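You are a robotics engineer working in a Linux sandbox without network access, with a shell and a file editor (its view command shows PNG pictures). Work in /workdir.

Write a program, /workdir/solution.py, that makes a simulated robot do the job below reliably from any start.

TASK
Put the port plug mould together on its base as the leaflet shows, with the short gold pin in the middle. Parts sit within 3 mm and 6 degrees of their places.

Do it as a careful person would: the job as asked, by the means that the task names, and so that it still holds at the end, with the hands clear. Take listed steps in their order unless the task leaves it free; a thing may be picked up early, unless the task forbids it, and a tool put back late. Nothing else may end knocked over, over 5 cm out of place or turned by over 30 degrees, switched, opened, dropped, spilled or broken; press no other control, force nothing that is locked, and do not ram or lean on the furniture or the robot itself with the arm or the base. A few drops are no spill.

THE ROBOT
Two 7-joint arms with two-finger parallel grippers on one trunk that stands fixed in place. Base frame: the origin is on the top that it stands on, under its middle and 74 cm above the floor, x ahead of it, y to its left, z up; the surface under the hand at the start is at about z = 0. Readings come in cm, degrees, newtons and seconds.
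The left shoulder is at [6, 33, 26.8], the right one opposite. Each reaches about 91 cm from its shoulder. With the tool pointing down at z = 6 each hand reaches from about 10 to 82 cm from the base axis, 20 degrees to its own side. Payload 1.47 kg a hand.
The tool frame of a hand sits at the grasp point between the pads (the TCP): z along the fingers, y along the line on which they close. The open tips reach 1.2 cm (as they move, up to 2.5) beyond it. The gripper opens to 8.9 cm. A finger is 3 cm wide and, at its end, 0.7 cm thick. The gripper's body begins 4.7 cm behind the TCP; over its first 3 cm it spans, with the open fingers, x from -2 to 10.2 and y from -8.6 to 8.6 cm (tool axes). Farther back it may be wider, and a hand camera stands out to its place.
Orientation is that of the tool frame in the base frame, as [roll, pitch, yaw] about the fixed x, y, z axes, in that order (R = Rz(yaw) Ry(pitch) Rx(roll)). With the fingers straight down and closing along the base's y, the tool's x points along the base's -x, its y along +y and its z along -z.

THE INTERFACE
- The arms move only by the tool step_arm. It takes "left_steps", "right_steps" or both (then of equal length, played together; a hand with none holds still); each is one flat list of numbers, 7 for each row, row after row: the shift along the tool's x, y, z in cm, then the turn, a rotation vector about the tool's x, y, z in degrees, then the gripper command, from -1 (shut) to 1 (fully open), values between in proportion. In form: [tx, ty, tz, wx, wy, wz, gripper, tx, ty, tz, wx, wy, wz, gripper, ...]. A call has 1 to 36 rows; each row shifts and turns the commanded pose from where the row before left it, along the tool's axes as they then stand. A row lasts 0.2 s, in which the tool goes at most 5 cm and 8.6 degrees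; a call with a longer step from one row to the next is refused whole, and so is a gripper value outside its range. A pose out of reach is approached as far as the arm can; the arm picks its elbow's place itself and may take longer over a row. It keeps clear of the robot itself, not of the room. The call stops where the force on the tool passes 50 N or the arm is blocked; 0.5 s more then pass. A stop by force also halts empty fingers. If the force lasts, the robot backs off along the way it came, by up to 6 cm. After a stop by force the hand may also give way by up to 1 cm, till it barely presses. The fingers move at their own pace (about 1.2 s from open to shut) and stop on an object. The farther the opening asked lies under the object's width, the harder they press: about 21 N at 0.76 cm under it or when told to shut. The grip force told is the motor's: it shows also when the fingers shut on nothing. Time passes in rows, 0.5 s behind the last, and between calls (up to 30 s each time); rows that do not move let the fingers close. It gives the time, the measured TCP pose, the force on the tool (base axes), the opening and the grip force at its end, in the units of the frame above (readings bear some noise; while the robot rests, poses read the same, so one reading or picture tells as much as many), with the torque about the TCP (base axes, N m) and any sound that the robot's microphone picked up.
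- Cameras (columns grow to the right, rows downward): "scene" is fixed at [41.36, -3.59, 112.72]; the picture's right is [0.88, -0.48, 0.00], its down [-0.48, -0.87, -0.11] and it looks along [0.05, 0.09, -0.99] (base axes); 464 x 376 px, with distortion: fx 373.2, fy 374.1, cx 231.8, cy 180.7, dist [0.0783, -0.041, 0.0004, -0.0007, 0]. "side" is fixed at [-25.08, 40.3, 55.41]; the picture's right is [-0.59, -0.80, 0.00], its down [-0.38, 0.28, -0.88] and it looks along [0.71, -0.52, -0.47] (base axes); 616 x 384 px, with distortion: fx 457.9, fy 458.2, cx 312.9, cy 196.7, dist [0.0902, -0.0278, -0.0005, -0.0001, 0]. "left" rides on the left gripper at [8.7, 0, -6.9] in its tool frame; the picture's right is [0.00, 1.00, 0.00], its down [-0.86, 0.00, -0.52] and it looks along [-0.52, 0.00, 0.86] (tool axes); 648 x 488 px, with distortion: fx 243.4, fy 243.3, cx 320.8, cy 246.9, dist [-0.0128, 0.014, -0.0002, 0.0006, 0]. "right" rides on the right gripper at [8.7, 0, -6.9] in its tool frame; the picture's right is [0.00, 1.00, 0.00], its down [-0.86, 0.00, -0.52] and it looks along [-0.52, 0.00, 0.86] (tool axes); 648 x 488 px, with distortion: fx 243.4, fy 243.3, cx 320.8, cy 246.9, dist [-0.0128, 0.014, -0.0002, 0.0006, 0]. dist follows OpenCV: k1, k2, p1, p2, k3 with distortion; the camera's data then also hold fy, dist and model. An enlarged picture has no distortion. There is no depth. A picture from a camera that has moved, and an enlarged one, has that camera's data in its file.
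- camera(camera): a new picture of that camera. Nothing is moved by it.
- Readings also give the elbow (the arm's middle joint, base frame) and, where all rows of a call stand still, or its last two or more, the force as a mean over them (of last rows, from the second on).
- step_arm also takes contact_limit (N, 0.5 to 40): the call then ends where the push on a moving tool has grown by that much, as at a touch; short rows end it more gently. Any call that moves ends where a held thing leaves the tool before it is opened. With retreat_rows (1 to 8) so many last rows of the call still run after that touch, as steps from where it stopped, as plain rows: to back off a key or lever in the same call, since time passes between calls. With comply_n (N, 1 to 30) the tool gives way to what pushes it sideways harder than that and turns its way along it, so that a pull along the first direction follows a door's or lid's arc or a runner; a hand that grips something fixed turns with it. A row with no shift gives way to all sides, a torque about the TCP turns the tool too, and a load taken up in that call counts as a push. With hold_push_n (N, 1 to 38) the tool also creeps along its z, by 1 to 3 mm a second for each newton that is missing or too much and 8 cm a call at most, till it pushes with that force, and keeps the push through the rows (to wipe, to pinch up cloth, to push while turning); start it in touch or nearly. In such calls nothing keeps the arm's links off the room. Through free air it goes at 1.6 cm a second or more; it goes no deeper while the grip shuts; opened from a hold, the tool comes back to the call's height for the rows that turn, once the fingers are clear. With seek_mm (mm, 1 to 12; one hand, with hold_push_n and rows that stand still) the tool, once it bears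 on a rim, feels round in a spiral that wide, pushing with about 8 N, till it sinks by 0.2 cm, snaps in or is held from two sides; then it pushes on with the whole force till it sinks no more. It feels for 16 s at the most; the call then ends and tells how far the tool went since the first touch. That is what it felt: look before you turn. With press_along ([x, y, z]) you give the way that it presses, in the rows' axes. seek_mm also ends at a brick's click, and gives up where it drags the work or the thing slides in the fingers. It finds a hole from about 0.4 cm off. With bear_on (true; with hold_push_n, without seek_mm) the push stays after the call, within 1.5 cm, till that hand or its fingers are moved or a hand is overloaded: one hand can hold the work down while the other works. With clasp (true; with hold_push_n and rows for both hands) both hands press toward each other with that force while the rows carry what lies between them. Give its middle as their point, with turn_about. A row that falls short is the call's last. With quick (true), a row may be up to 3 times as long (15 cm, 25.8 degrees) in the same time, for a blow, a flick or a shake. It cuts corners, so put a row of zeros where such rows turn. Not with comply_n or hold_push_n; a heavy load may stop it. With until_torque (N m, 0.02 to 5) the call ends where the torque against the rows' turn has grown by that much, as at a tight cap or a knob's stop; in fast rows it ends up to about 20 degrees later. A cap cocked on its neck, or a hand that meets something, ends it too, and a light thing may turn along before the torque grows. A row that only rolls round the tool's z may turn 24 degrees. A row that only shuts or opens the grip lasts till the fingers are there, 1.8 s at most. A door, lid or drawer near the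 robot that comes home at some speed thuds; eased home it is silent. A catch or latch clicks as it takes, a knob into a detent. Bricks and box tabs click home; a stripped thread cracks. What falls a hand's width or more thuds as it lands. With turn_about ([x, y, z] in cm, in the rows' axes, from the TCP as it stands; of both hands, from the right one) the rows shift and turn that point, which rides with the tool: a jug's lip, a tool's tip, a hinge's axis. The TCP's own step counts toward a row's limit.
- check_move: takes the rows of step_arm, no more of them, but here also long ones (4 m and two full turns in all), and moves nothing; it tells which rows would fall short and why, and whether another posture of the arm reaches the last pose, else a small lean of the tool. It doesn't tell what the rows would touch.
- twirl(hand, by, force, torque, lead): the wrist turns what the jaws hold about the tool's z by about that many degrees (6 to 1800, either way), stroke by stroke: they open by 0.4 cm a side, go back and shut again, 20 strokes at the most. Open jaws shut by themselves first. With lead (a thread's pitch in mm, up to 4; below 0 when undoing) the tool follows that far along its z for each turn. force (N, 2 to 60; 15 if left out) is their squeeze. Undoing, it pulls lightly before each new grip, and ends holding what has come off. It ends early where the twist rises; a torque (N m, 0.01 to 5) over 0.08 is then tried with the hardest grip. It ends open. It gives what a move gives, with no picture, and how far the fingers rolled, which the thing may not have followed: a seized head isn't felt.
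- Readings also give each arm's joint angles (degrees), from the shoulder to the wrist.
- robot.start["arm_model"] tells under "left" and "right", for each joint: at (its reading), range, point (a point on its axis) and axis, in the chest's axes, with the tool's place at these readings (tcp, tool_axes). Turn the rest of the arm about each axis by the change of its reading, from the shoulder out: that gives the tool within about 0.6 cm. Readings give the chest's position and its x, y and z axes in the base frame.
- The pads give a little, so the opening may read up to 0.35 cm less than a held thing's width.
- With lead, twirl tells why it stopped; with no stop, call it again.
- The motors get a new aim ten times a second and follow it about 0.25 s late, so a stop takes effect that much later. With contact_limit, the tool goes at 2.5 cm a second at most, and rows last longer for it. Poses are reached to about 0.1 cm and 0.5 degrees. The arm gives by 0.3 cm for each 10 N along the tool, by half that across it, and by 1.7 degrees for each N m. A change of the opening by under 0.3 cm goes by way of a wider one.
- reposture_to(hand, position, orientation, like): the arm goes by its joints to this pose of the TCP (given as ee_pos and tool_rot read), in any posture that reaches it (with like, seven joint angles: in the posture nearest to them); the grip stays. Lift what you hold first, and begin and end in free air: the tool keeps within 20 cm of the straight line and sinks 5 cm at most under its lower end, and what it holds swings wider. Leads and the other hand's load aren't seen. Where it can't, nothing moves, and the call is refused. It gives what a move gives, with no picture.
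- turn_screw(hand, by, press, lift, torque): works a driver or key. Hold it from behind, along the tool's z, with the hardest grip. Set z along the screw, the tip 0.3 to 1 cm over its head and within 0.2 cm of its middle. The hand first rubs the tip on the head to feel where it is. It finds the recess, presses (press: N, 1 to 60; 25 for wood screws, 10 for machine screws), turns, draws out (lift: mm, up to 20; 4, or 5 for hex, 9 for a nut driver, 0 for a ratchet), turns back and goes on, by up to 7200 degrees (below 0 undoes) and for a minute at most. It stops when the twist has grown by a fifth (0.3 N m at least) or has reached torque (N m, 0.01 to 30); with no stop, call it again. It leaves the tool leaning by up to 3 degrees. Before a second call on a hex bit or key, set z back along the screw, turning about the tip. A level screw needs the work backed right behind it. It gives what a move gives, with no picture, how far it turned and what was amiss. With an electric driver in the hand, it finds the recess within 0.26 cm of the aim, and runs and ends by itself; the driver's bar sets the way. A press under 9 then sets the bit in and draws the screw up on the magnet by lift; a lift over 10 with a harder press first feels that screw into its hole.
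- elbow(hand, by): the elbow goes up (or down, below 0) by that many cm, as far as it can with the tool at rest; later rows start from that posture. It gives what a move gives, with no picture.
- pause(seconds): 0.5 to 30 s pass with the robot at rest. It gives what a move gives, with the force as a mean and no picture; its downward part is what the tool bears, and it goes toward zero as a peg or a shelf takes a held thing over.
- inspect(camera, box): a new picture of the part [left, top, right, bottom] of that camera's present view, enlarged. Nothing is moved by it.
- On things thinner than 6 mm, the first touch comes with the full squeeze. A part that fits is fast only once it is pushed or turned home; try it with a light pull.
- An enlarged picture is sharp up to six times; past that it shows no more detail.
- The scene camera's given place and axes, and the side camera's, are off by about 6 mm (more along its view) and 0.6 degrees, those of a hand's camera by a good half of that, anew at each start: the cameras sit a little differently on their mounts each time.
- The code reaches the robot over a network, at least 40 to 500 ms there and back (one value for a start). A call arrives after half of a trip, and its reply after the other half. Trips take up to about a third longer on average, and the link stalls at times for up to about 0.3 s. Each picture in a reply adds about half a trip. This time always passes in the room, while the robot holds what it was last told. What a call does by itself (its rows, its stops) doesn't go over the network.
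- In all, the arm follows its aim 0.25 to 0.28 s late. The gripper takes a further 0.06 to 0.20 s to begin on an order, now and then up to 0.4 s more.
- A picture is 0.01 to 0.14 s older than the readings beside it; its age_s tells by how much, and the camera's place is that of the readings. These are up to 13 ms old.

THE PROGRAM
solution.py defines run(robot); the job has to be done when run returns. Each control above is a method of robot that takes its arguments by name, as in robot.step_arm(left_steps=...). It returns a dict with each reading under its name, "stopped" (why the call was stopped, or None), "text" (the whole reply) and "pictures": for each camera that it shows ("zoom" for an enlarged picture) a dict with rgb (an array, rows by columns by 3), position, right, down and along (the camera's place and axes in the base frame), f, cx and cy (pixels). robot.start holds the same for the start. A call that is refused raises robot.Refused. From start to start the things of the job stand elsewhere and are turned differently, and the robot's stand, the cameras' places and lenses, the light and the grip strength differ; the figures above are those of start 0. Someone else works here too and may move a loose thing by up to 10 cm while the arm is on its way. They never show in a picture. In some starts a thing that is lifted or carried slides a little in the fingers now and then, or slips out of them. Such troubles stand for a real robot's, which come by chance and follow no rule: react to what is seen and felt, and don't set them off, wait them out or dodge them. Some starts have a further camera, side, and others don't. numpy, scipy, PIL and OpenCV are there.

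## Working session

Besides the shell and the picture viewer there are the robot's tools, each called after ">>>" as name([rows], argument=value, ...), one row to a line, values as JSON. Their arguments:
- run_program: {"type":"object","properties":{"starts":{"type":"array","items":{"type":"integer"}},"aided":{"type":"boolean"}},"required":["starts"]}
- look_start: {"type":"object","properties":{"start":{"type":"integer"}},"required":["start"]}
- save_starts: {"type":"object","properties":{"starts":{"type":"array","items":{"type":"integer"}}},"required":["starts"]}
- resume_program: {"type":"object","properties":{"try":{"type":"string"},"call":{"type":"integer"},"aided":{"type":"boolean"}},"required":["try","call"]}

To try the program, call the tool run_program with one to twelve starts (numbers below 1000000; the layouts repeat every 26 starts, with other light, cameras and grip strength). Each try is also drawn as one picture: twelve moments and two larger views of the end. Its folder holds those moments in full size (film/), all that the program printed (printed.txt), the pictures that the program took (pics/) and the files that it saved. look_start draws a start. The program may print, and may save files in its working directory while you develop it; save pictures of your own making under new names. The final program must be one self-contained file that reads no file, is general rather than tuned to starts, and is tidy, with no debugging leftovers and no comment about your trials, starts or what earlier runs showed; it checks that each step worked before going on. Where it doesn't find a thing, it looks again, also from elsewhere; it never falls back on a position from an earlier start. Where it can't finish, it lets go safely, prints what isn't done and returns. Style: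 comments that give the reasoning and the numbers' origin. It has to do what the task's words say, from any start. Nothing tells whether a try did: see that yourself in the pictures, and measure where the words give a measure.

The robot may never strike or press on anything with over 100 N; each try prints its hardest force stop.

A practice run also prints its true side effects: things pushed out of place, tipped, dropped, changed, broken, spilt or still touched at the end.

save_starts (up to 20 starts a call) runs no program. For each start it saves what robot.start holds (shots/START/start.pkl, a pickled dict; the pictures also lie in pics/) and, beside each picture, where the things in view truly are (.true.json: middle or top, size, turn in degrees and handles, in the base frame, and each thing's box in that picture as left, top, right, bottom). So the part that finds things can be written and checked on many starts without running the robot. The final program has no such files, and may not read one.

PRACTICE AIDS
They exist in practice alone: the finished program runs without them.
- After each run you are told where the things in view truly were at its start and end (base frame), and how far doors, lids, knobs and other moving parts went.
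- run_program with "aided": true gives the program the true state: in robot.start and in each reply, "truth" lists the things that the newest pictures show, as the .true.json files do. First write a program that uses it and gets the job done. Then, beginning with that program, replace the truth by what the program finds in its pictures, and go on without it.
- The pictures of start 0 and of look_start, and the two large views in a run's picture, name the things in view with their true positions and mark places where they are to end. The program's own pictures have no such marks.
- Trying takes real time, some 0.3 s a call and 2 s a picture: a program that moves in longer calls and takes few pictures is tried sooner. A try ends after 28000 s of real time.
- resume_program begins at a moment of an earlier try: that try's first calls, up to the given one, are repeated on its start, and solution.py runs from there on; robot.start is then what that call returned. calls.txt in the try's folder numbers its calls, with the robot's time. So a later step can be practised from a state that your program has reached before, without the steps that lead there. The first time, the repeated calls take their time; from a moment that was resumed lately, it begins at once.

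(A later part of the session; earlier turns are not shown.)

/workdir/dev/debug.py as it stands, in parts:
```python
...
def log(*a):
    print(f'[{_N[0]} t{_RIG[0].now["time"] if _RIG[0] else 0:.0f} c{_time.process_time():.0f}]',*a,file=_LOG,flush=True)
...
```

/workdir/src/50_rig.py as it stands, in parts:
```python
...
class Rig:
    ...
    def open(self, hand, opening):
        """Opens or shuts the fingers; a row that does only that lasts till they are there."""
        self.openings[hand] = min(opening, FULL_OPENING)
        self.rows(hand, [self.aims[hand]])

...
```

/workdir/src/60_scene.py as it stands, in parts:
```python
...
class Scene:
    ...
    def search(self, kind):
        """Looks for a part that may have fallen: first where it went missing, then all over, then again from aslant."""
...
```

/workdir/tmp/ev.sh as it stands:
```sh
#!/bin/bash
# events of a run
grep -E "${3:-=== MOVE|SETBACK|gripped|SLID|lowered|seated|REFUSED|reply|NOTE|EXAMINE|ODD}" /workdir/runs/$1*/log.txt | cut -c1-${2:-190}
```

```bash
cd /workdir; grep -l -E "leant|another posture|hardest" runs/029_*/log.txt; grep -c REFUSED runs/029_*/log.txt; cat > tmp/seats.py <<'E'
import glob,re,sys
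for f in sorted(glob.glob(f'/workdir/runs/{sys.argv[1]}*/log.txt')):
    L=[l for l in open(f) if 'lowered' in l or '=== MOVE' in l]; out=[]; taps=0
    for a,b in zip(L,L[1:]+['=== MOVE']):
        if 'lowered' in a:
            taps+=1
            if '=== MOVE' in b:
                m=re.search(r'lowered (.*?) \((\S+?),(\S+?),(\S+?) yaw\S+ lean(\S+)\).*left (\S+) of',a); out.append((m[1],float(m[6]),taps)); taps=0
    print(f[14:27],len(out),'worst left',max(abs(o[1]) for o in out),'taps',[o[2] for o in out])
E
python3 tmp/seats.py 029; tmp/ev.sh 029_start2052 210 "=== MOVE|SETBACK|gripped|SLID|EXAMINE close|heard" | sed -n '16,62p'
```

```text
runs/029_start2029/log.txt:0
runs/029_start2032/log.txt:0
runs/029_start2036/log.txt:1
runs/029_start2037/log.txt:0
runs/029_start2040/log.txt:2
runs/029_start2044/log.txt:0
runs/029_start2045/log.txt:2
runs/029_start2051/log.txt:0
runs/029_start2052/log.txt:0
runs/029_start2053/log.txt:0
029_start2029 16 worst left 0.11 taps [2, 1, 1, 2, 2, 2, 2, 2, 2, 2, 2, 2, 4, 3, 2, 2]
029_start2032 16 worst left 0.15 taps [2, 1, 1, 1, 2, 2, 2, 2, 2, 2, 2, 2, 2, 3, 2, 2]
029_start2036 16 worst left 0.15 taps [2, 1, 1, 1, 2, 2, 2, 2, 2, 2, 2, 2, 2, 2, 2, 2]
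029_start2037 16 worst left 0.13 taps [2, 2, 1, 11, 2, 2, 2, 2, 2, 2, 2, 2, 2, 2, 2, 2]
029_start2040 16 worst left 0.16 taps [2, 1, 1, 1, 2, 2, 2, 2, 2, 2, 3, 3, 2, 2, 2, 2]
029_start2044 16 worst left 0.08 taps [2, 1, 1, 1, 2, 2, 2, 2, 2, 2, 2, 2, 2, 3, 2, 2]
029_start2045 16 worst left 0.14 taps [2, 2, 1, 1, 2, 2, 3, 2, 2, 2, 4, 2, 2, 2, 2, 2]
029_start2051 16 worst left 0.1 taps [2, 1, 1, 2, 2, 2, 2, 2, 2, 2, 2, 3, 2, 2, 2, 2]
029_start2052 16 worst left 0.11 taps [2, 2, 3, 1, 2, 2, 5, 2, 2, 2, 3, 4, 2, 2, 2, 2]
029_start2053 16 worst left 0.11 taps [2, 1, 1, 1, 2, 2, 2, 2, 2, 2, 2, 2, 2, 2, 2, 2]
[351 t559 c60] gripped spring 1.59 27.8 [-0.08  0.    0.07]
[386 t614 c65] hold [-0.01  0.   -0.  ] [-0.01 -0.09  0.  ] 0.50 SLID
[393 t623 c66] hold [-0. -0. -0.] [-0.01 -0.07  0.02] 0.44 SLID
[400 t632 c67] hold [-0.01 -0.   -0.01] [ 0.   -0.07  0.  ] 0.40 SLID
[411 t649 c68] === MOVE spacer block left (32.24,-17.42,-0.02 yaw3.7 lean0.0) rest 0 tool (32.24,-17.42,5.39 yaw3.7 lean0.0) seat
[424 t673 c69] gripped spacer block 5.59 27.7 [-0.1   0.    0.03]
[447 t711 c71] === MOVE spacer block right (20.26,3.24,-0.02 yaw13.8 lean0.0) rest 0 tool (20.26,3.24,5.39 yaw13.8 lean0.0) seat
[460 t737 c71] gripped spacer block 5.57 27.4 [ 0.01  0.   -0.07]
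[465 t743 c72]   reply {'heard': 'thud'}
[465 t746 c72] SETBACK stopped (right hand): the held thing left the tool; the commanded pose is now the measured one
[504 t807 c85] EXAMINE close spacer block (27.26,8.16,1.60 yaw-144.6 lean0.0) 1.69 4 foot 1.6
[504 t807 c85] === MOVE spacer block right (27.26,8.16,1.60 yaw-144.6 lean0.0) rest 0 tool (27.26,8.16,3.97 yaw35.4 lean0.0) ('put', '(16.35,10.43,0.00 yaw-20.0 lean0.0)')
[513 t830 c86] SETBACK stopped in row 4 (right hand): the force on the tool changed by as much as was asked; the commanded pose now lies on the row's line, as far along as the tool got
[545 t883 c96] EXAMINE close spacer block (27.25,8.16,1.60 yaw-144.6 lean0.0) 1.71 4 foot 1.6
[545 t883 c96] === MOVE spacer block right (27.25,8.16,1.60 yaw-144.6 lean0.0) rest 0 tool (27.25,8.16,3.97 yaw-144.6 lean0.0) ('put', '(16.35,10.43,0.00 yaw-20.0 lean0.0)')
[557 t906 c96] gripped spacer block 5.6 27.5 [-0.03 -0.    0.09]
[566 t923 c97] SETBACK stopped in row 7 (right hand): the held thing left the tool; the commanded pose is now the measured one
[599 t977 c106] EXAMINE close spacer block (19.04,9.25,2.07 yaw70.7 lean89.7) 1.81 4 foot 0
[599 t977 c106] === MOVE spacer block right (19.04,9.25,2.07 yaw70.7 lean89.7) rest 1 tool (21.10,8.17,3.28 yaw71.7 lean17.9) ('put', '(34.33,-8.07,1.30 yaw40.0 lean90.0)')
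[621 t1017 c107] gripped spacer block 4.62 28.1 [-0.05  0.   -0.02]
[652 t1072 c112] EXAMINE close spacer block (34.34,-8.05,1.30 yaw144.9 lean90.0) 1.87 4 foot 0.0
[652 t1072 c113] === MOVE spacer block right (34.34,-8.05,1.30 yaw144.9 lean90.0) rest 1 tool (36.53,-6.19,2.67 yaw-139.8 lean60.0) ('put', '(16.35,10.43,0.00 yaw-120.0 lean0.0)')
[668 t1102 c113] gripped spacer block 5.58 27.5 [ 0.04 -0.01  0.02]
[670 t1104 c113]   reply {'heard': 'thud'}
[672 t1108 c113] hold [ 0. -0.  0.] [ 0. -0. -0.] 0.00 SLID
[673 t1110 c114] SETBACK stopped (right hand): the held thing left the tool; the commanded pose is now the measured one
[703 t1162 c122] EXAMINE close spacer block (32.19,-8.86,1.30 yaw169.4 lean90.0) 1.88 4 foot 0.0
[703 t1162 c122] === MOVE spacer block left (32.19,-8.86,1.30 yaw169.4 lean90.0) rest 1 tool (34.76,-7.58,2.67 yaw-153.6 lean60.0) ('put', '(53.20,41.44,0.00 yaw180.0 lean0.0)')
[716 t1191 c123] gripped spacer block 5.61 28.1 [0.01 0.   0.03]
[736 t1227 c124] === MOVE spacer block left (53.21,41.38,-0.02 yaw179.5 lean0.0) rest 0 tool (53.21,41.38,5.39 yaw-0.5 lean0.0) seat
[748 t1247 c124] gripped spacer block 5.58 28.1 [0.   0.   0.08]
[771 t1283 c125] === MOVE core plate left (61.32,17.31,0.15 yaw40.0 lean0.0) rest 0 tool (61.31,17.31,2.49 yaw40.0 lean0.0) seat
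[784 t1307 c126] gripped core plate 5.62 27.9 [-0.07  0.   -0.05]
[807 t1341 c128] === MOVE core insert left (47.01,7.62,-0.00 yaw-0.0 lean0.0) rest 0 tool (47.01,7.62,3.63 yaw45.0 lean0.0) seat
[819 t1363 c128] gripped core insert 1.65 28.1 [-0.08 -0.   -0.02]
[821 t1365 c128]   reply {'heard': 'thud'}
[821 t1367 c128] SETBACK the core insert is not in the fingers
[851 t1418 c139] EXAMINE close core insert (44.54,10.37,1.11 yaw132.3 lean81.0) 1.81 4 foot 0.0
[851 t1418 c139] === MOVE core insert left (40.31,-0.88,0.00 yaw-0.0 lean0.0) rest 0 tool (40.31,-0.88,3.63 yaw45.0 lean0.0) seat
[864 t1444 c140] gripped core insert 1.61 27.7 [0.01 0.   0.07]
[891 t1481 c142] === MOVE core insert left (44.61,10.35,1.11 yaw132.3 lean81.0) rest 1 tool (44.47,10.50,2.71 yaw-47.7 lean0.0) ('put', '(40.83,1.50,1.11 yaw60.0 lean81.0)')
[904 t1504 c142] gripped core insert 1.98 27.4 [-0.07  0.   -0.04]
[909 t1510 c143]   reply {'heard': 'thud'}
[909 t1513 c143] SETBACK stopped (left hand): the held thing left the tool; the commanded pose is now the measured one
[927 t1539 c147] EXAMINE close core insert (38.05,-3.80,0.00 yaw55.6 lean0.0) 1.77 4 foot 0.0
[927 t1539 c148] === MOVE core insert left (38.05,-3.80,0.00 yaw55.6 lean0.0) rest 0 tool (38.05,-3.80,3.63 yaw40.6 lean0.0) seat
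[939 t1564 c148] gripped core insert 1.64 27.3 [ 0.02 -0.    0.1 ]
```

```bash
cd /workdir; wc -l src/*.py; cat dev/build.py; grep -n "log(\|_p\b\|print(" src/*.py
```

```text
   217 src/10_geometry.py
   198 src/20_parts.py
   150 src/25_body.py
   362 src/30_vision.py
   174 src/35_hunt.py
   413 src/40_plan.py
   160 src/50_rig.py
   352 src/60_scene.py
   202 src/65_choose.py
   246 src/70_hands.py
   138 src/80_job.py
  2612 total
import glob,sys
src=''.join(open(f).read() for f in sorted(glob.glob('/workdir/src/[0-9]*.py')))
for t in sys.argv[1:]: src+='\n\n'+open(f'/workdir/dev/{t}.py').read()
compile(src,'s','exec'); open('/workdir/solution.py','w').write(src); print(len(src.splitlines()),'lines')
src/20_parts.py:8:# Tints as log(R/G), log(B/G), log brightness. WOOD is the table's usual one; the
src/30_vision.py:65:        """log(R/G), log(B/G) and log brightness of each pixel."""
src/30_vision.py:67:        red, green, blue = cv2.split(np.log(image))
src/30_vision.py:68:        return cv2.merge([red - green, blue - green, np.log(image.mean(2))])
src/30_vision.py:306:        log('WAY UP', part.kind.name, part.rest, round(kept.evidence), round(flipped.evidence), kept.count, flipped.count)
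src/60_scene.py:272:        if views: log('EXAMINE close', part.kind.name, _p(found.pose), f'{merit:.2f}', len(views), 'foot', found.foot)
src/60_scene.py:284:                log('EXAMINE wide', kind.name, _p(part.pose), f'{merit:.2f}', len(views))
src/60_scene.py:305:            log('ODD', kind.name, _p(pose), f'{rating:.2f}')
src/70_hands.py:73:        log('gripped', part.kind.name, rig.width(hand), rig.now[hand + '_gripper_force'], self.hold.pose[:3,3]-visit.hold.pose[:3,3])
src/70_hands.py:91:        log('hold', (inverse(tool) @ found.pose - hold.pose)[:3, 3], twist(inverse(tool) @ found.pose @ inverse(hold.pose)), f'{found.share:.2f}', 'SLID' if found.share < 0.55 or length((found.pose - part.pose)[:3, 3]) > 0.12 else '')
src/70_hands.py:191:            log('lowered', step.kind.name, _p(inverse(self.table) @ rig.tool(hand) @ self.hold.pose), 'off', off[:2], f'left {off[2]:.2f} of {depth:.1f}', bool(stop), rig.now[hand + '_force'] - tare)
src/70_hands.py:235:        log('seated', part.kind.name, (inverse(part.pose) @ found.pose)[:3, 3], found.share, found.count, colour_share(Part(part.kind, found.pose), view, self.things()))
src/80_job.py:55:        log('=== MOVE', move.part.kind.name, move.up.hand, _p(move.part.pose), 'rest', move.part.rest, 'tool', _p(move.up.hold.tool(move.up.pose)), ('drag', move.way) if move.way is not None else ('put', _p(move.down.pose)) if move.down else 'seat')
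src/80_job.py:113:                log('SETBACK', setback); print('setback', STEPS[len(self.placed)].kind.name, str(setback)[:100])
src/80_job.py:134:        print(f"Stopped: {setback}. Not fitted: {', '.join(step.kind.name for step in STEPS[len(job.placed):])}.")
src/80_job.py:136:        print("The mould is put together.")
```

```bash
cd /workdir; cat src/10_geometry.py src/20_parts.py
```

```text
import contextlib
import functools
import itertools
import math

import cv2
import numpy as np
from scipy.spatial.transform import Rotation


# ---------------------------------------------------------------------------
# Poses: 4 x 4 matrices in the robot's base frame, in cm and degrees
# ---------------------------------------------------------------------------

def frame(rotation=None, place=(0, 0, 0)):
    pose = np.eye(4)
    if rotation is not None:
        pose[:3, :3] = rotation
    pose[:3, 3] = place
    return pose


def shift(x=0.0, y=0.0, z=0.0):
    return frame(place=(x, y, z))


def turn(axis, degrees):
    i = "xyz".index(axis)
    j, k = (i + 1) % 3, (i + 2) % 3
    pose = np.eye(4)
    pose[j, j] = pose[k, k] = math.cos(math.radians(degrees))
    pose[k, j] = math.sin(math.radians(degrees))
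    pose[j, k] = -pose[k, j]
    return pose


def flat(x, y, yaw=0.0, z=0.0):
    return shift(x, y, z) @ turn("z", yaw)


def inverse(pose):
    return frame(pose[:3, :3].T, -pose[:3, :3].T @ pose[:3, 3])


def moved(pose, points):
    return np.asarray(points, float) @ pose[:3, :3].T + pose[:3, 3]


def nudged(pose, step, pivot):
    """The pose shifted by step[:3] and turned by step[3:] (radians) about the pivot."""
    spin = cv2.Rodrigues(np.array(step[3:], float))[0]
    return frame(spin, pivot + step[:3] - spin @ pivot) @ pose


def twist(rotation):
    """Rotation vector in degrees."""
    return Rotation.from_matrix(rotation[..., :3, :3]).as_rotvec(degrees=True)


def yaw_of(pose):
    return math.degrees(math.atan2(pose[1, 0], pose[0, 0]))


def lean_of(pose):
    return math.degrees(math.acos(np.clip(pose[2, 2], -1, 1)))


def wrapped(degrees, period=360):
    return (degrees + period / 2) % period - period / 2


def length(vectors):
    return np.sqrt(np.einsum("...i,...i", vectors, vectors))


def grid(*axes):
    return np.stack(np.meshgrid(*axes, indexing="ij"), -1).reshape(-1, len(axes))


def spaced(low, high, step):
    return np.linspace(low, high, int(math.ceil((high - low) / step)) + 1)


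def first_of(options):
    """The first of them that has come to something, or None."""
    return next(filter(None, options), None)


def cross(a, b):
    """np.cross, without its overhead on small arrays."""
    i, j = [1, 2, 0], [2, 0, 1]
    return a[..., i] * b[..., j] - a[..., j] * b[..., i]


class Shape:
    """Solids that hide and block things, and the edges that show on them.

    boxes: x0, x1, y0, y1, z0, z1     rods: x, y, radius, z0, z1
    balls: x, y, z, radius            rims: x, y, radius, z (circles that show)
    hoops: radius, z, the wire's radius (rings of round wire about the z axis, which show but hide nothing)
    """

    def __init__(self, boxes=(), rods=(), balls=(), rims=(), hoops=()):
        self.boxes = np.array(boxes, float).reshape(-1, 3, 2)
        self.rods = np.array(rods, float).reshape(-1, 5)
        self.balls = np.array(balls, float).reshape(-1, 4)
        self.rims, self.hoops = list(rims), list(hoops)
        self._creases = self._corners = self._skin = None

    @staticmethod
    def _along(a, b, count):
        a, b = np.array(a, float), np.array(b, float)
        share = (np.arange(count)[:, None] + 1) / (count + 1)
        return np.hstack([a + share * (b - a), np.tile((b - a) / length(b - a), (count, 1))])

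    @staticmethod
    def _round(x, y, radius, z):
        t = np.linspace(0, 2 * np.pi, 16 if radius < 0.6 else 32, endpoint=False)
        c, s, zero = np.cos(t), np.sin(t), 0 * t
        return np.column_stack([x + radius * c, y + radius * s, z + zero, -s, c, zero])

    def edges(self, eye):
        """Points on the edges, seen from the eye, and the edges' directions there."""
        if self._creases is None:
            lines = [(a, b) for box in self.boxes for a, b in itertools.combinations(grid(*box), 2) if np.sum(a != b) == 1]
            self._creases = [self._along(a, b, int(np.clip(2.5 * math.dist(a, b), 3, 30))) for a, b in lines]
            self._creases += [self._round(*rim) for rim in self.rims]
        parts = list(self._creases)
        for radius, z, wire in self.hoops:
            core = self._round(0, 0, radius, z)
            aside = cross(core[:, 3:], eye - core[:, :3])
            aside = np.hstack([wire * aside / length(aside)[:, None], 0 * aside])
            parts += [core + aside, core - aside]
        for x, y, radius, z0, z1 in self.rods:
            away = math.hypot(eye[0] - x, eye[1] - y)
            # A very short rod stands for a chamfer, which has no straight sides.
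            if away > 2 * radius and z1 - z0 > 0.35:
                toward, side = math.atan2(eye[1] - y, eye[0] - x), math.acos(radius / away)
                for t in (toward + side, toward - side):
                    at = (x + radius * math.cos(t), y + radius * math.sin(t))
                    parts.append(self._along((*at, z0), (*at, z1), int(np.clip(4 * (z1 - z0), 3, 16))))
        parts = np.vstack(parts)
        return parts[:, :3], parts[:, 3:]

    def hides(self, points, eye, grow=0.0):
        """Which of the points lie behind or inside a solid, seen from the eye."""
        start, way = points[:, None], (eye - points)[:, None] + 1e-9
        hidden = np.zeros(len(points), bool)
        if len(self.boxes):
            a, b = (self.boxes[:, :, 0] - grow - start) / way, (self.boxes[:, :, 1] + grow - start) / way
            enter, leave = np.minimum(a, b).max(2), np.maximum(a, b).min(2)
            hidden |= (np.maximum(enter, 0) < np.minimum(leave, 1)).any(1)
        if len(self.rods):
            off, speed = start[..., :2] - self.rods[:, :2], (way[..., :2] ** 2).sum(2)
            nearest = -(off * way[..., :2]).sum(2) / speed
            half = np.sqrt(np.maximum(nearest ** 2 - ((off ** 2).sum(2) - (self.rods[:, 2] + grow) ** 2) / speed, 0))
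            a = (self.rods[:, 3] - grow - start[..., 2]) / way[..., 2]
            b = (self.rods[:, 4] + grow - start[..., 2]) / way[..., 2]
            enter = np.maximum(nearest - half, np.minimum(a, b))
            leave = np.minimum(nearest + half, np.maximum(a, b))
            hidden |= (np.maximum(enter, 0) < np.minimum(leave, 1)).any(1)
        if len(self.balls):
            off = self.balls[:, :3] - start
            share = np.clip((off * way).sum(2) / (way ** 2).sum(2), 0, 1)
            hidden |= (length(off - share[..., None] * way) < self.balls[:, 3] + grow).any(1)
        return hidden

    def distance(self, points):
        """How far each point is from the nearest solid (below 0 inside it)."""
        points = np.asarray(points)[..., None, :]
        nearest, overs = np.full(points.shape[:-2], np.inf), []
        if len(self.boxes):
            overs.append([np.maximum(self.boxes[:, i, 0] - points[..., i], points[..., i] - self.boxes[:, i, 1]) for i in range(3)])
        if len(self.rods):
            height = np.maximum(self.rods[:, 3] - points[..., 2], points[..., 2] - self.rods[:, 4])
            overs.append([length(points[..., :2] - self.rods[:, :2]) - self.rods[:, 2], height])
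        for over in map(np.array, overs):
            nearest = np.minimum(nearest, (np.sqrt((np.maximum(over, 0) ** 2).sum(0)) + np.minimum(over.max(0), 0)).min(-1))
        if len(self.balls):
            nearest = np.minimum(nearest, (length(points - self.balls[:, :3]) - self.balls[:, 3]).min(-1))
        return nearest

    def corners(self):
        """The corners of the boxes, and twelve points round each end of each rod."""
        if self._corners is None:
            t = np.arange(12) * np.pi / 6
            self._corners = np.vstack([grid(*box) for box in self.boxes] + [
                np.column_stack([x + radius * np.cos(t), y + radius * np.sin(t), z + 0 * t])
                for x, y, radius, *ends in self.rods for z in ends])
        return self._corners

    def skin(self):
        """Points on the surface, closer together than a finger is thick (0.7 cm)."""
        if self._skin is None:
            parts = []
            for box in self.boxes:
                points = grid(*[spaced(low, high, 0.65) for low, high in box])
                parts.append(points[((points == box[:, 0]) | (points == box[:, 1])).any(1)])
            for x, y, radius, z0, z1 in self.rods:
                t, z = grid(spaced(0, 2 * np.pi, min(0.5 / radius, np.pi / 4))[1:], spaced(z0, z1, 0.65)).T
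                parts.append(np.column_stack([x + radius * np.cos(t), y + radius * np.sin(t), z]))
            self._skin = np.vstack(parts)
        return self._skin


class Thing:
    """A shape at a pose."""

    def __init__(self, shape, pose=None):
        self.shape, self.pose = shape, np.eye(4) if pose is None else pose

    def hides(self, points, eye, grow=0.0):
        back = inverse(self.pose)
        return self.shape.hides(moved(back, points), moved(back, eye), grow)

    def distance(self, points):
        return self.shape.distance(moved(inverse(self.pose), points))


# ---------------------------------------------------------------------------
# The kit. Sizes were measured on close pictures from a calibrated hand camera.
# Each thing's origin is the middle of its foot; x is the mould's long way.
# ---------------------------------------------------------------------------

# Tints as log(R/G), log(B/G), log brightness. WOOD is the table's usual one; the
# others are relative to the table's in the same picture, in light and in shade.
WOOD = np.array([0.21, -0.29])
COLOURS = {
    "wood": [(0, 0, 0), (0.03, -0.03, -0.6), (-0.06, 0.1, 0.1)],
    "dark": [(-0.19, 0.3, -1.0)],
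    "grey": [(-0.19, 0.28, -0.2)],
    "white": [(-0.19, 0.26, 0.35)],
    "blue": [(-0.7, 0.77, 0), (-0.45, 0.6, 0)],
    "green": [(-0.72, -0.11, -0.3), (-0.45, 0.0, -0.2)],
    "red": [(0.76, 0.14, 0), (0.45, 0.2, 0), (0.1, 0.24, 0.1)],
    "yellow": [(0.03, -0.7, 0), (0.03, -1.2, -0.2)],
    "copper": [(0.3, -0.3, -0.2), (0.6, -0.5, -0.6)],
}
METAL = ("dark", "grey", "white")
# How far a hand camera may sit off its given place: cm, then radians.
MOUNT_ERROR = np.array([0.3, 0.3, 0.5, 0.006, 0.006, 0.006])

PILLARS = [(x, y) for x in (-6.2, 6.2) for y in (-1.7, 1.7)]
GUIDES = [(-3.7, 0), (3.7, 0)]
CAVITIES = [(-2.0, 0), (2.0, 0)]
MIDDLE = [(0, 0)]
BASE_TOP = 1.6
PILLAR_TOP = 11.2


class Kind:
    """What a part looks like, and how it is held: across its y, by its top.

    falls are the turns (axis, degrees) after which it may come to rest; a part that flips is the same either way up.
    """

    def __init__(self, name, shape, colours, width=0.0, bite=0.0, falls=(), flips=False):
        self.name, self.shape, self.colours = name, shape, colours
        self.flips = flips
        self.width = width    # between the pads
        self.bite = bite      # how far the finger tips reach down its sides
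        corners = shape.corners()
        self.height = max([corners[:, 2].max()] + [z + wire for _, z, wire in shape.hoops])
        self.radius = length(corners[:, :2]).max()
        self.middle = np.array([0, 0, self.height / 2])
        self.size = length(corners - self.middle).max()
        self.round = not len(shape.boxes)
        self.rests = [np.eye(4)]
        for axis, degrees in falls:
            # A part with a head lies aslant, with its middle as low as can be.
            tipped = [turn(axis, degrees + slant) @ shift(*-self.middle) for slant in (range(-15, 16) if self.round else [0])]
            rise, rest = min(((-moved(pose, corners)[:, 2].min(), pose) for pose in tipped), key=lambda pair: pair[0])
            self.rests.append(shift(z=rise) @ rest)
        # The turns that leave it as it was.
        self.twins = np.array([shift(*self.middle) @ turn("x", flip) @ turn("z", spin) @ shift(*-self.middle)
                               for flip in (0, 180)[:1 + flips] for spin in range(0, 360, 15 if self.round else 180)])

    def squared(self, pose):
        """The twin of a pose that is nearest to one of the rests."""
        if self.round:
            pose = pose @ turn("z", math.degrees(math.atan2(-pose[2, 1], -pose[2, 0])))
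        return min(pose @ self.twins, key=lambda twin: round(Part(self, twin).slant))


class Part(Thing):
    def __init__(self, kind, pose, foot=0.0):
        super().__init__(kind.shape, pose)
        self.kind = kind
        self.foot = foot    # the height over the table of its lowest point

    @property
    def middle(self):
        return moved(self.pose, self.kind.middle)

    @property
    def rest(self):
        """Which of its kind's rests it is nearest to; 0 is standing."""
        return int(np.argmax([rest[2, :3] @ self.pose[2, :3] for rest in self.kind.rests]))

    @property
    def slant(self):
        """By how many degrees it leans from that rest."""
        return lean_of(self.pose @ inverse(self.kind.rests[self.rest]))

    @property
    def astray(self):
        """Whether it leans on something, or rests on something other than the table or the rack's floor."""
        return self.slant > 4 or self.foot not in (0, RACK_FLOOR)

    @property
    def fallen(self):
        return bool(self.rest) or self.astray

    def heights(self):
        return moved(self.pose, self.shape.corners())[:, 2]

    def resting(self):
        """Its pose, brought to the height at which it ought to rest."""
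        return shift(z=self.foot - self.heights().min()) @ self.pose

    def twins(self):
        """The resting poses that are all one for this part, and in the same rest."""
        poses = self.resting() @ self.kind.twins
        likeness = poses[:, 2, :3] @ self.kind.rests[self.rest][2, :3]
        return poses[likeness > likeness.max() - 0.02]


def holes(places, radius, z):
    return [(x, y, radius, z) for x, y in places]


def plate(name, size, colours, bite, bores, below=None):
    """The bores show on its top, and also underneath unless others are given for that side."""
    x, y, z = size
    rims = [rim for side, height in ((bores, z), (below or bores, 0)) for places, radius in side for rim in holes(places, radius, height)]
    falls = [("y", 90), ("x", 90)] + [("y", 180)] * bool(below)
    return Kind(name, Shape([(-x / 2, x / 2, -y / 2, y / 2, 0, z)], rims=rims), colours, y, bite, falls, flips=not below)


def pin(name, height, colours):
    shape = Shape(rods=[(0, 0, 0.7, 0, 0.4), (0, 0, 0.4, 0.4, height - 0.3), (0, 0, 0.26, height - 0.3, height)],
                  rims=[(0, 0, 0.7, 0), (0, 0, 0.7, 0.4), (0, 0, 0.27, height)])
    return Kind(name, shape, colours, 0.8, 1.9, [("y", 90)])


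# The base's edges are bevelled, so its outline shows a little lower than its top.
BASE = Kind("base", Shape(
    [(-9.94, 9.94, -4.7, 4.7, 0, 1.44)],
    rods=[(x, y, 0.49, BASE_TOP, 10.5) for x, y in PILLARS] + [(x, y, 0.39, BASE_TOP, 5.4) for x, y in GUIDES]
    + [(x, y, 0.29, PILLAR_TOP - 0.3, PILLAR_TOP) for x, y in PILLARS],
    rims=holes(PILLARS, 0.295, PILLAR_TOP) + holes(GUIDES, 0.23, 5.88)), METAL)
RACK_HOLES = [(x, 0) for x in (-6.75, -2.25, 2.25, 6.75)]
RACK_FLOOR = 2.6
RACK = plate("pin rack", (18.05, 4.44, 4.0), ("white", "grey"), 0, [(RACK_HOLES, 0.75)])
# The leaflet is an A3 board that leans back over its flat foot; its origin is on its front edge.
LEAFLET = Shape([(-21, 21, 0, 30.2, -0.1, 0)])
LEAFLET_STANCE = shift(z=0.25) @ turn("x", 90 - 28.8)
LEAFLET_FOOT = Shape([(-21, 21, 0, 18.5, 0, 0.25)])
# The base is screwed to the table. In its frame, with y toward the leaflet, the top runs between
# these corners; the wall rises behind the high y, and a partition beyond the low x.
TABLE_LOW, TABLE_HIGH = np.array([-61.5, -39.4]), np.array([61.5, 49.2])
# All that is beyond the top's edges or within 1 cm of them.
BEYOND = Shape([(-500, TABLE_LOW[0] + 1, -500, 500, -1, 0), (TABLE_HIGH[0] - 1, 500, -500, 500, -1, 0),
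                (-500, 500, -500, TABLE_LOW[1] + 1, -1, 0), (-500, 500, TABLE_HIGH[1] - 1, 500, -1, 0)])

EJECTOR = plate("ejector plate", (9.4, 5.6, 1.2), ("dark", "grey"), 1.0,
                [(GUIDES, 0.45), (CAVITIES + MIDDLE, 0.75)], [(GUIDES, 0.45)])
GOLD_PIN = pin("gold pin", 5.6, ("yellow", "copper"))
STEEL_PIN = pin("ejector pin", 6.8, METAL)
RETAINER = plate("retainer plate", (9.4, 5.6, 1.0), ("blue",), 0.82, [(GUIDES + CAVITIES + MIDDLE, 0.445)])
SPRING = Kind("spring", Shape(rods=[(0, 0, 0.755, 0, 2.02)], rims=[(0, 0, 0.8, 0.16)], hoops=[(0.655, 2.1, 0.115)]),
              ("yellow",), 1.54, 1.35, [("y", 90)], flips=True)
SPACER = plate("spacer block", (2.6, 5.6, 4.6), METAL, 1.4, [([(0, -1.7), (0, 1.7)], 0.57)])
CORE = plate("core plate", (15, 5.6, 1.8), ("white", "grey"), 1.5,
             [(PILLARS, 0.55), (MIDDLE, 0.44), (CAVITIES, 1.03)], [(PILLARS, 0.55), (MIDDLE + CAVITIES, 0.47)])
INSERT = Kind("core insert", Shape(rods=[(0, 0, 1.0, 0, 0.8), (0, 0, 0.83, 0.8, 1.88), (0, 0, 0.69, 1.88, 2.0)],
                                   rims=[(0, 0, 0.455, 0), (0, 0, 0.86, 0), (0, 0, 1.0, 0.16), (0, 0, 1.0, 0.8),
                                         (0, 0, 0.7, 2.0), (0, 0, 0.455, 2.0)]),
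              ("copper",), 1.66, 0.9, [("y", 90), ("y", 180)])
CAVITY = plate("cavity plate", (15, 5.6, 2.2), ("green",), 1.8,
               [(PILLARS, 0.565), (MIDDLE, 0.665)], [(PILLARS, 0.565), (MIDDLE, 0.665), (CAVITIES, 0.97)])
COVER = plate("cover plate", (15, 5.6, 1.2), ("red",), 1.0, [(PILLARS, 0.565), (MIDDLE, 0.665)])
BUSH = Kind("sprue bush", Shape(rods=[(0, 0, 0.6, 0, 3.4), (0, 0, 1.29, 3.4, 4.46), (0, 0, 1.14, 4.46, 4.6)],
                                rims=[(0, 0, 0.41, 0), (0, 0, 0.6, 0.2), (0, 0, 1.29, 3.4), (0, 0, 1.15, 4.6), (0, 0, 0.345, 4.6)]),
            METAL, 2.6, 1.0, [("y", 90), ("y", 180)])
RING = Kind("locating ring", Shape(rods=[(0, 0, 2.48, 0, 1.15)], rims=[(0, 0, 2.45, 0), (0, 0, 2.45, 1.15), (0, 0, 1.46, 1.15)]),
            ("dark", "grey"), 5.0, 0.95, flips=True)


class Step:
    """One part's seat: x along its host's long way, and heights over the table.

    The host is the thing whose holes or pins say where the part must go; entry is the
    height of the part's foot at which it first meets them.
    """

    def __init__(self, kind, x, foot, entry, host=BASE):
        self.kind, self.x, self.foot, self.entry, self.host = kind, x, foot, entry, host


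# The leaflet's order. The gold pin goes in before the longer two, which would stand in the fingers' way.
STEPS = [
    Step(EJECTOR, 0, 1.6, 5.9),
    Step(GOLD_PIN, 0, 2.4, 2.8, EJECTOR),
    Step(STEEL_PIN, -2.0, 2.4, 2.8, EJECTOR), Step(STEEL_PIN, 2.0, 2.4, 2.8, EJECTOR),
    Step(RETAINER, 0, 2.8, 9.2, EJECTOR),
    Step(SPRING, -3.7, 3.8, 5.9), Step(SPRING, 3.7, 3.8, 5.9),
    Step(SPACER, -6.2, 1.6, PILLAR_TOP), Step(SPACER, 6.2, 1.6, PILLAR_TOP),
    Step(CORE, 0, 6.2, PILLAR_TOP),
    Step(INSERT, -2.0, 7.2, 9.2, CORE), Step(INSERT, 2.0, 7.2, 9.2, CORE),
    Step(CAVITY, 0, 8.0, PILLAR_TOP),
    Step(COVER, 0, 10.2, PILLAR_TOP),
    Step(BUSH, 0, 8.0, 11.4, COVER),
    Step(RING, 0, 11.4, 12.6, BUSH),
]
```

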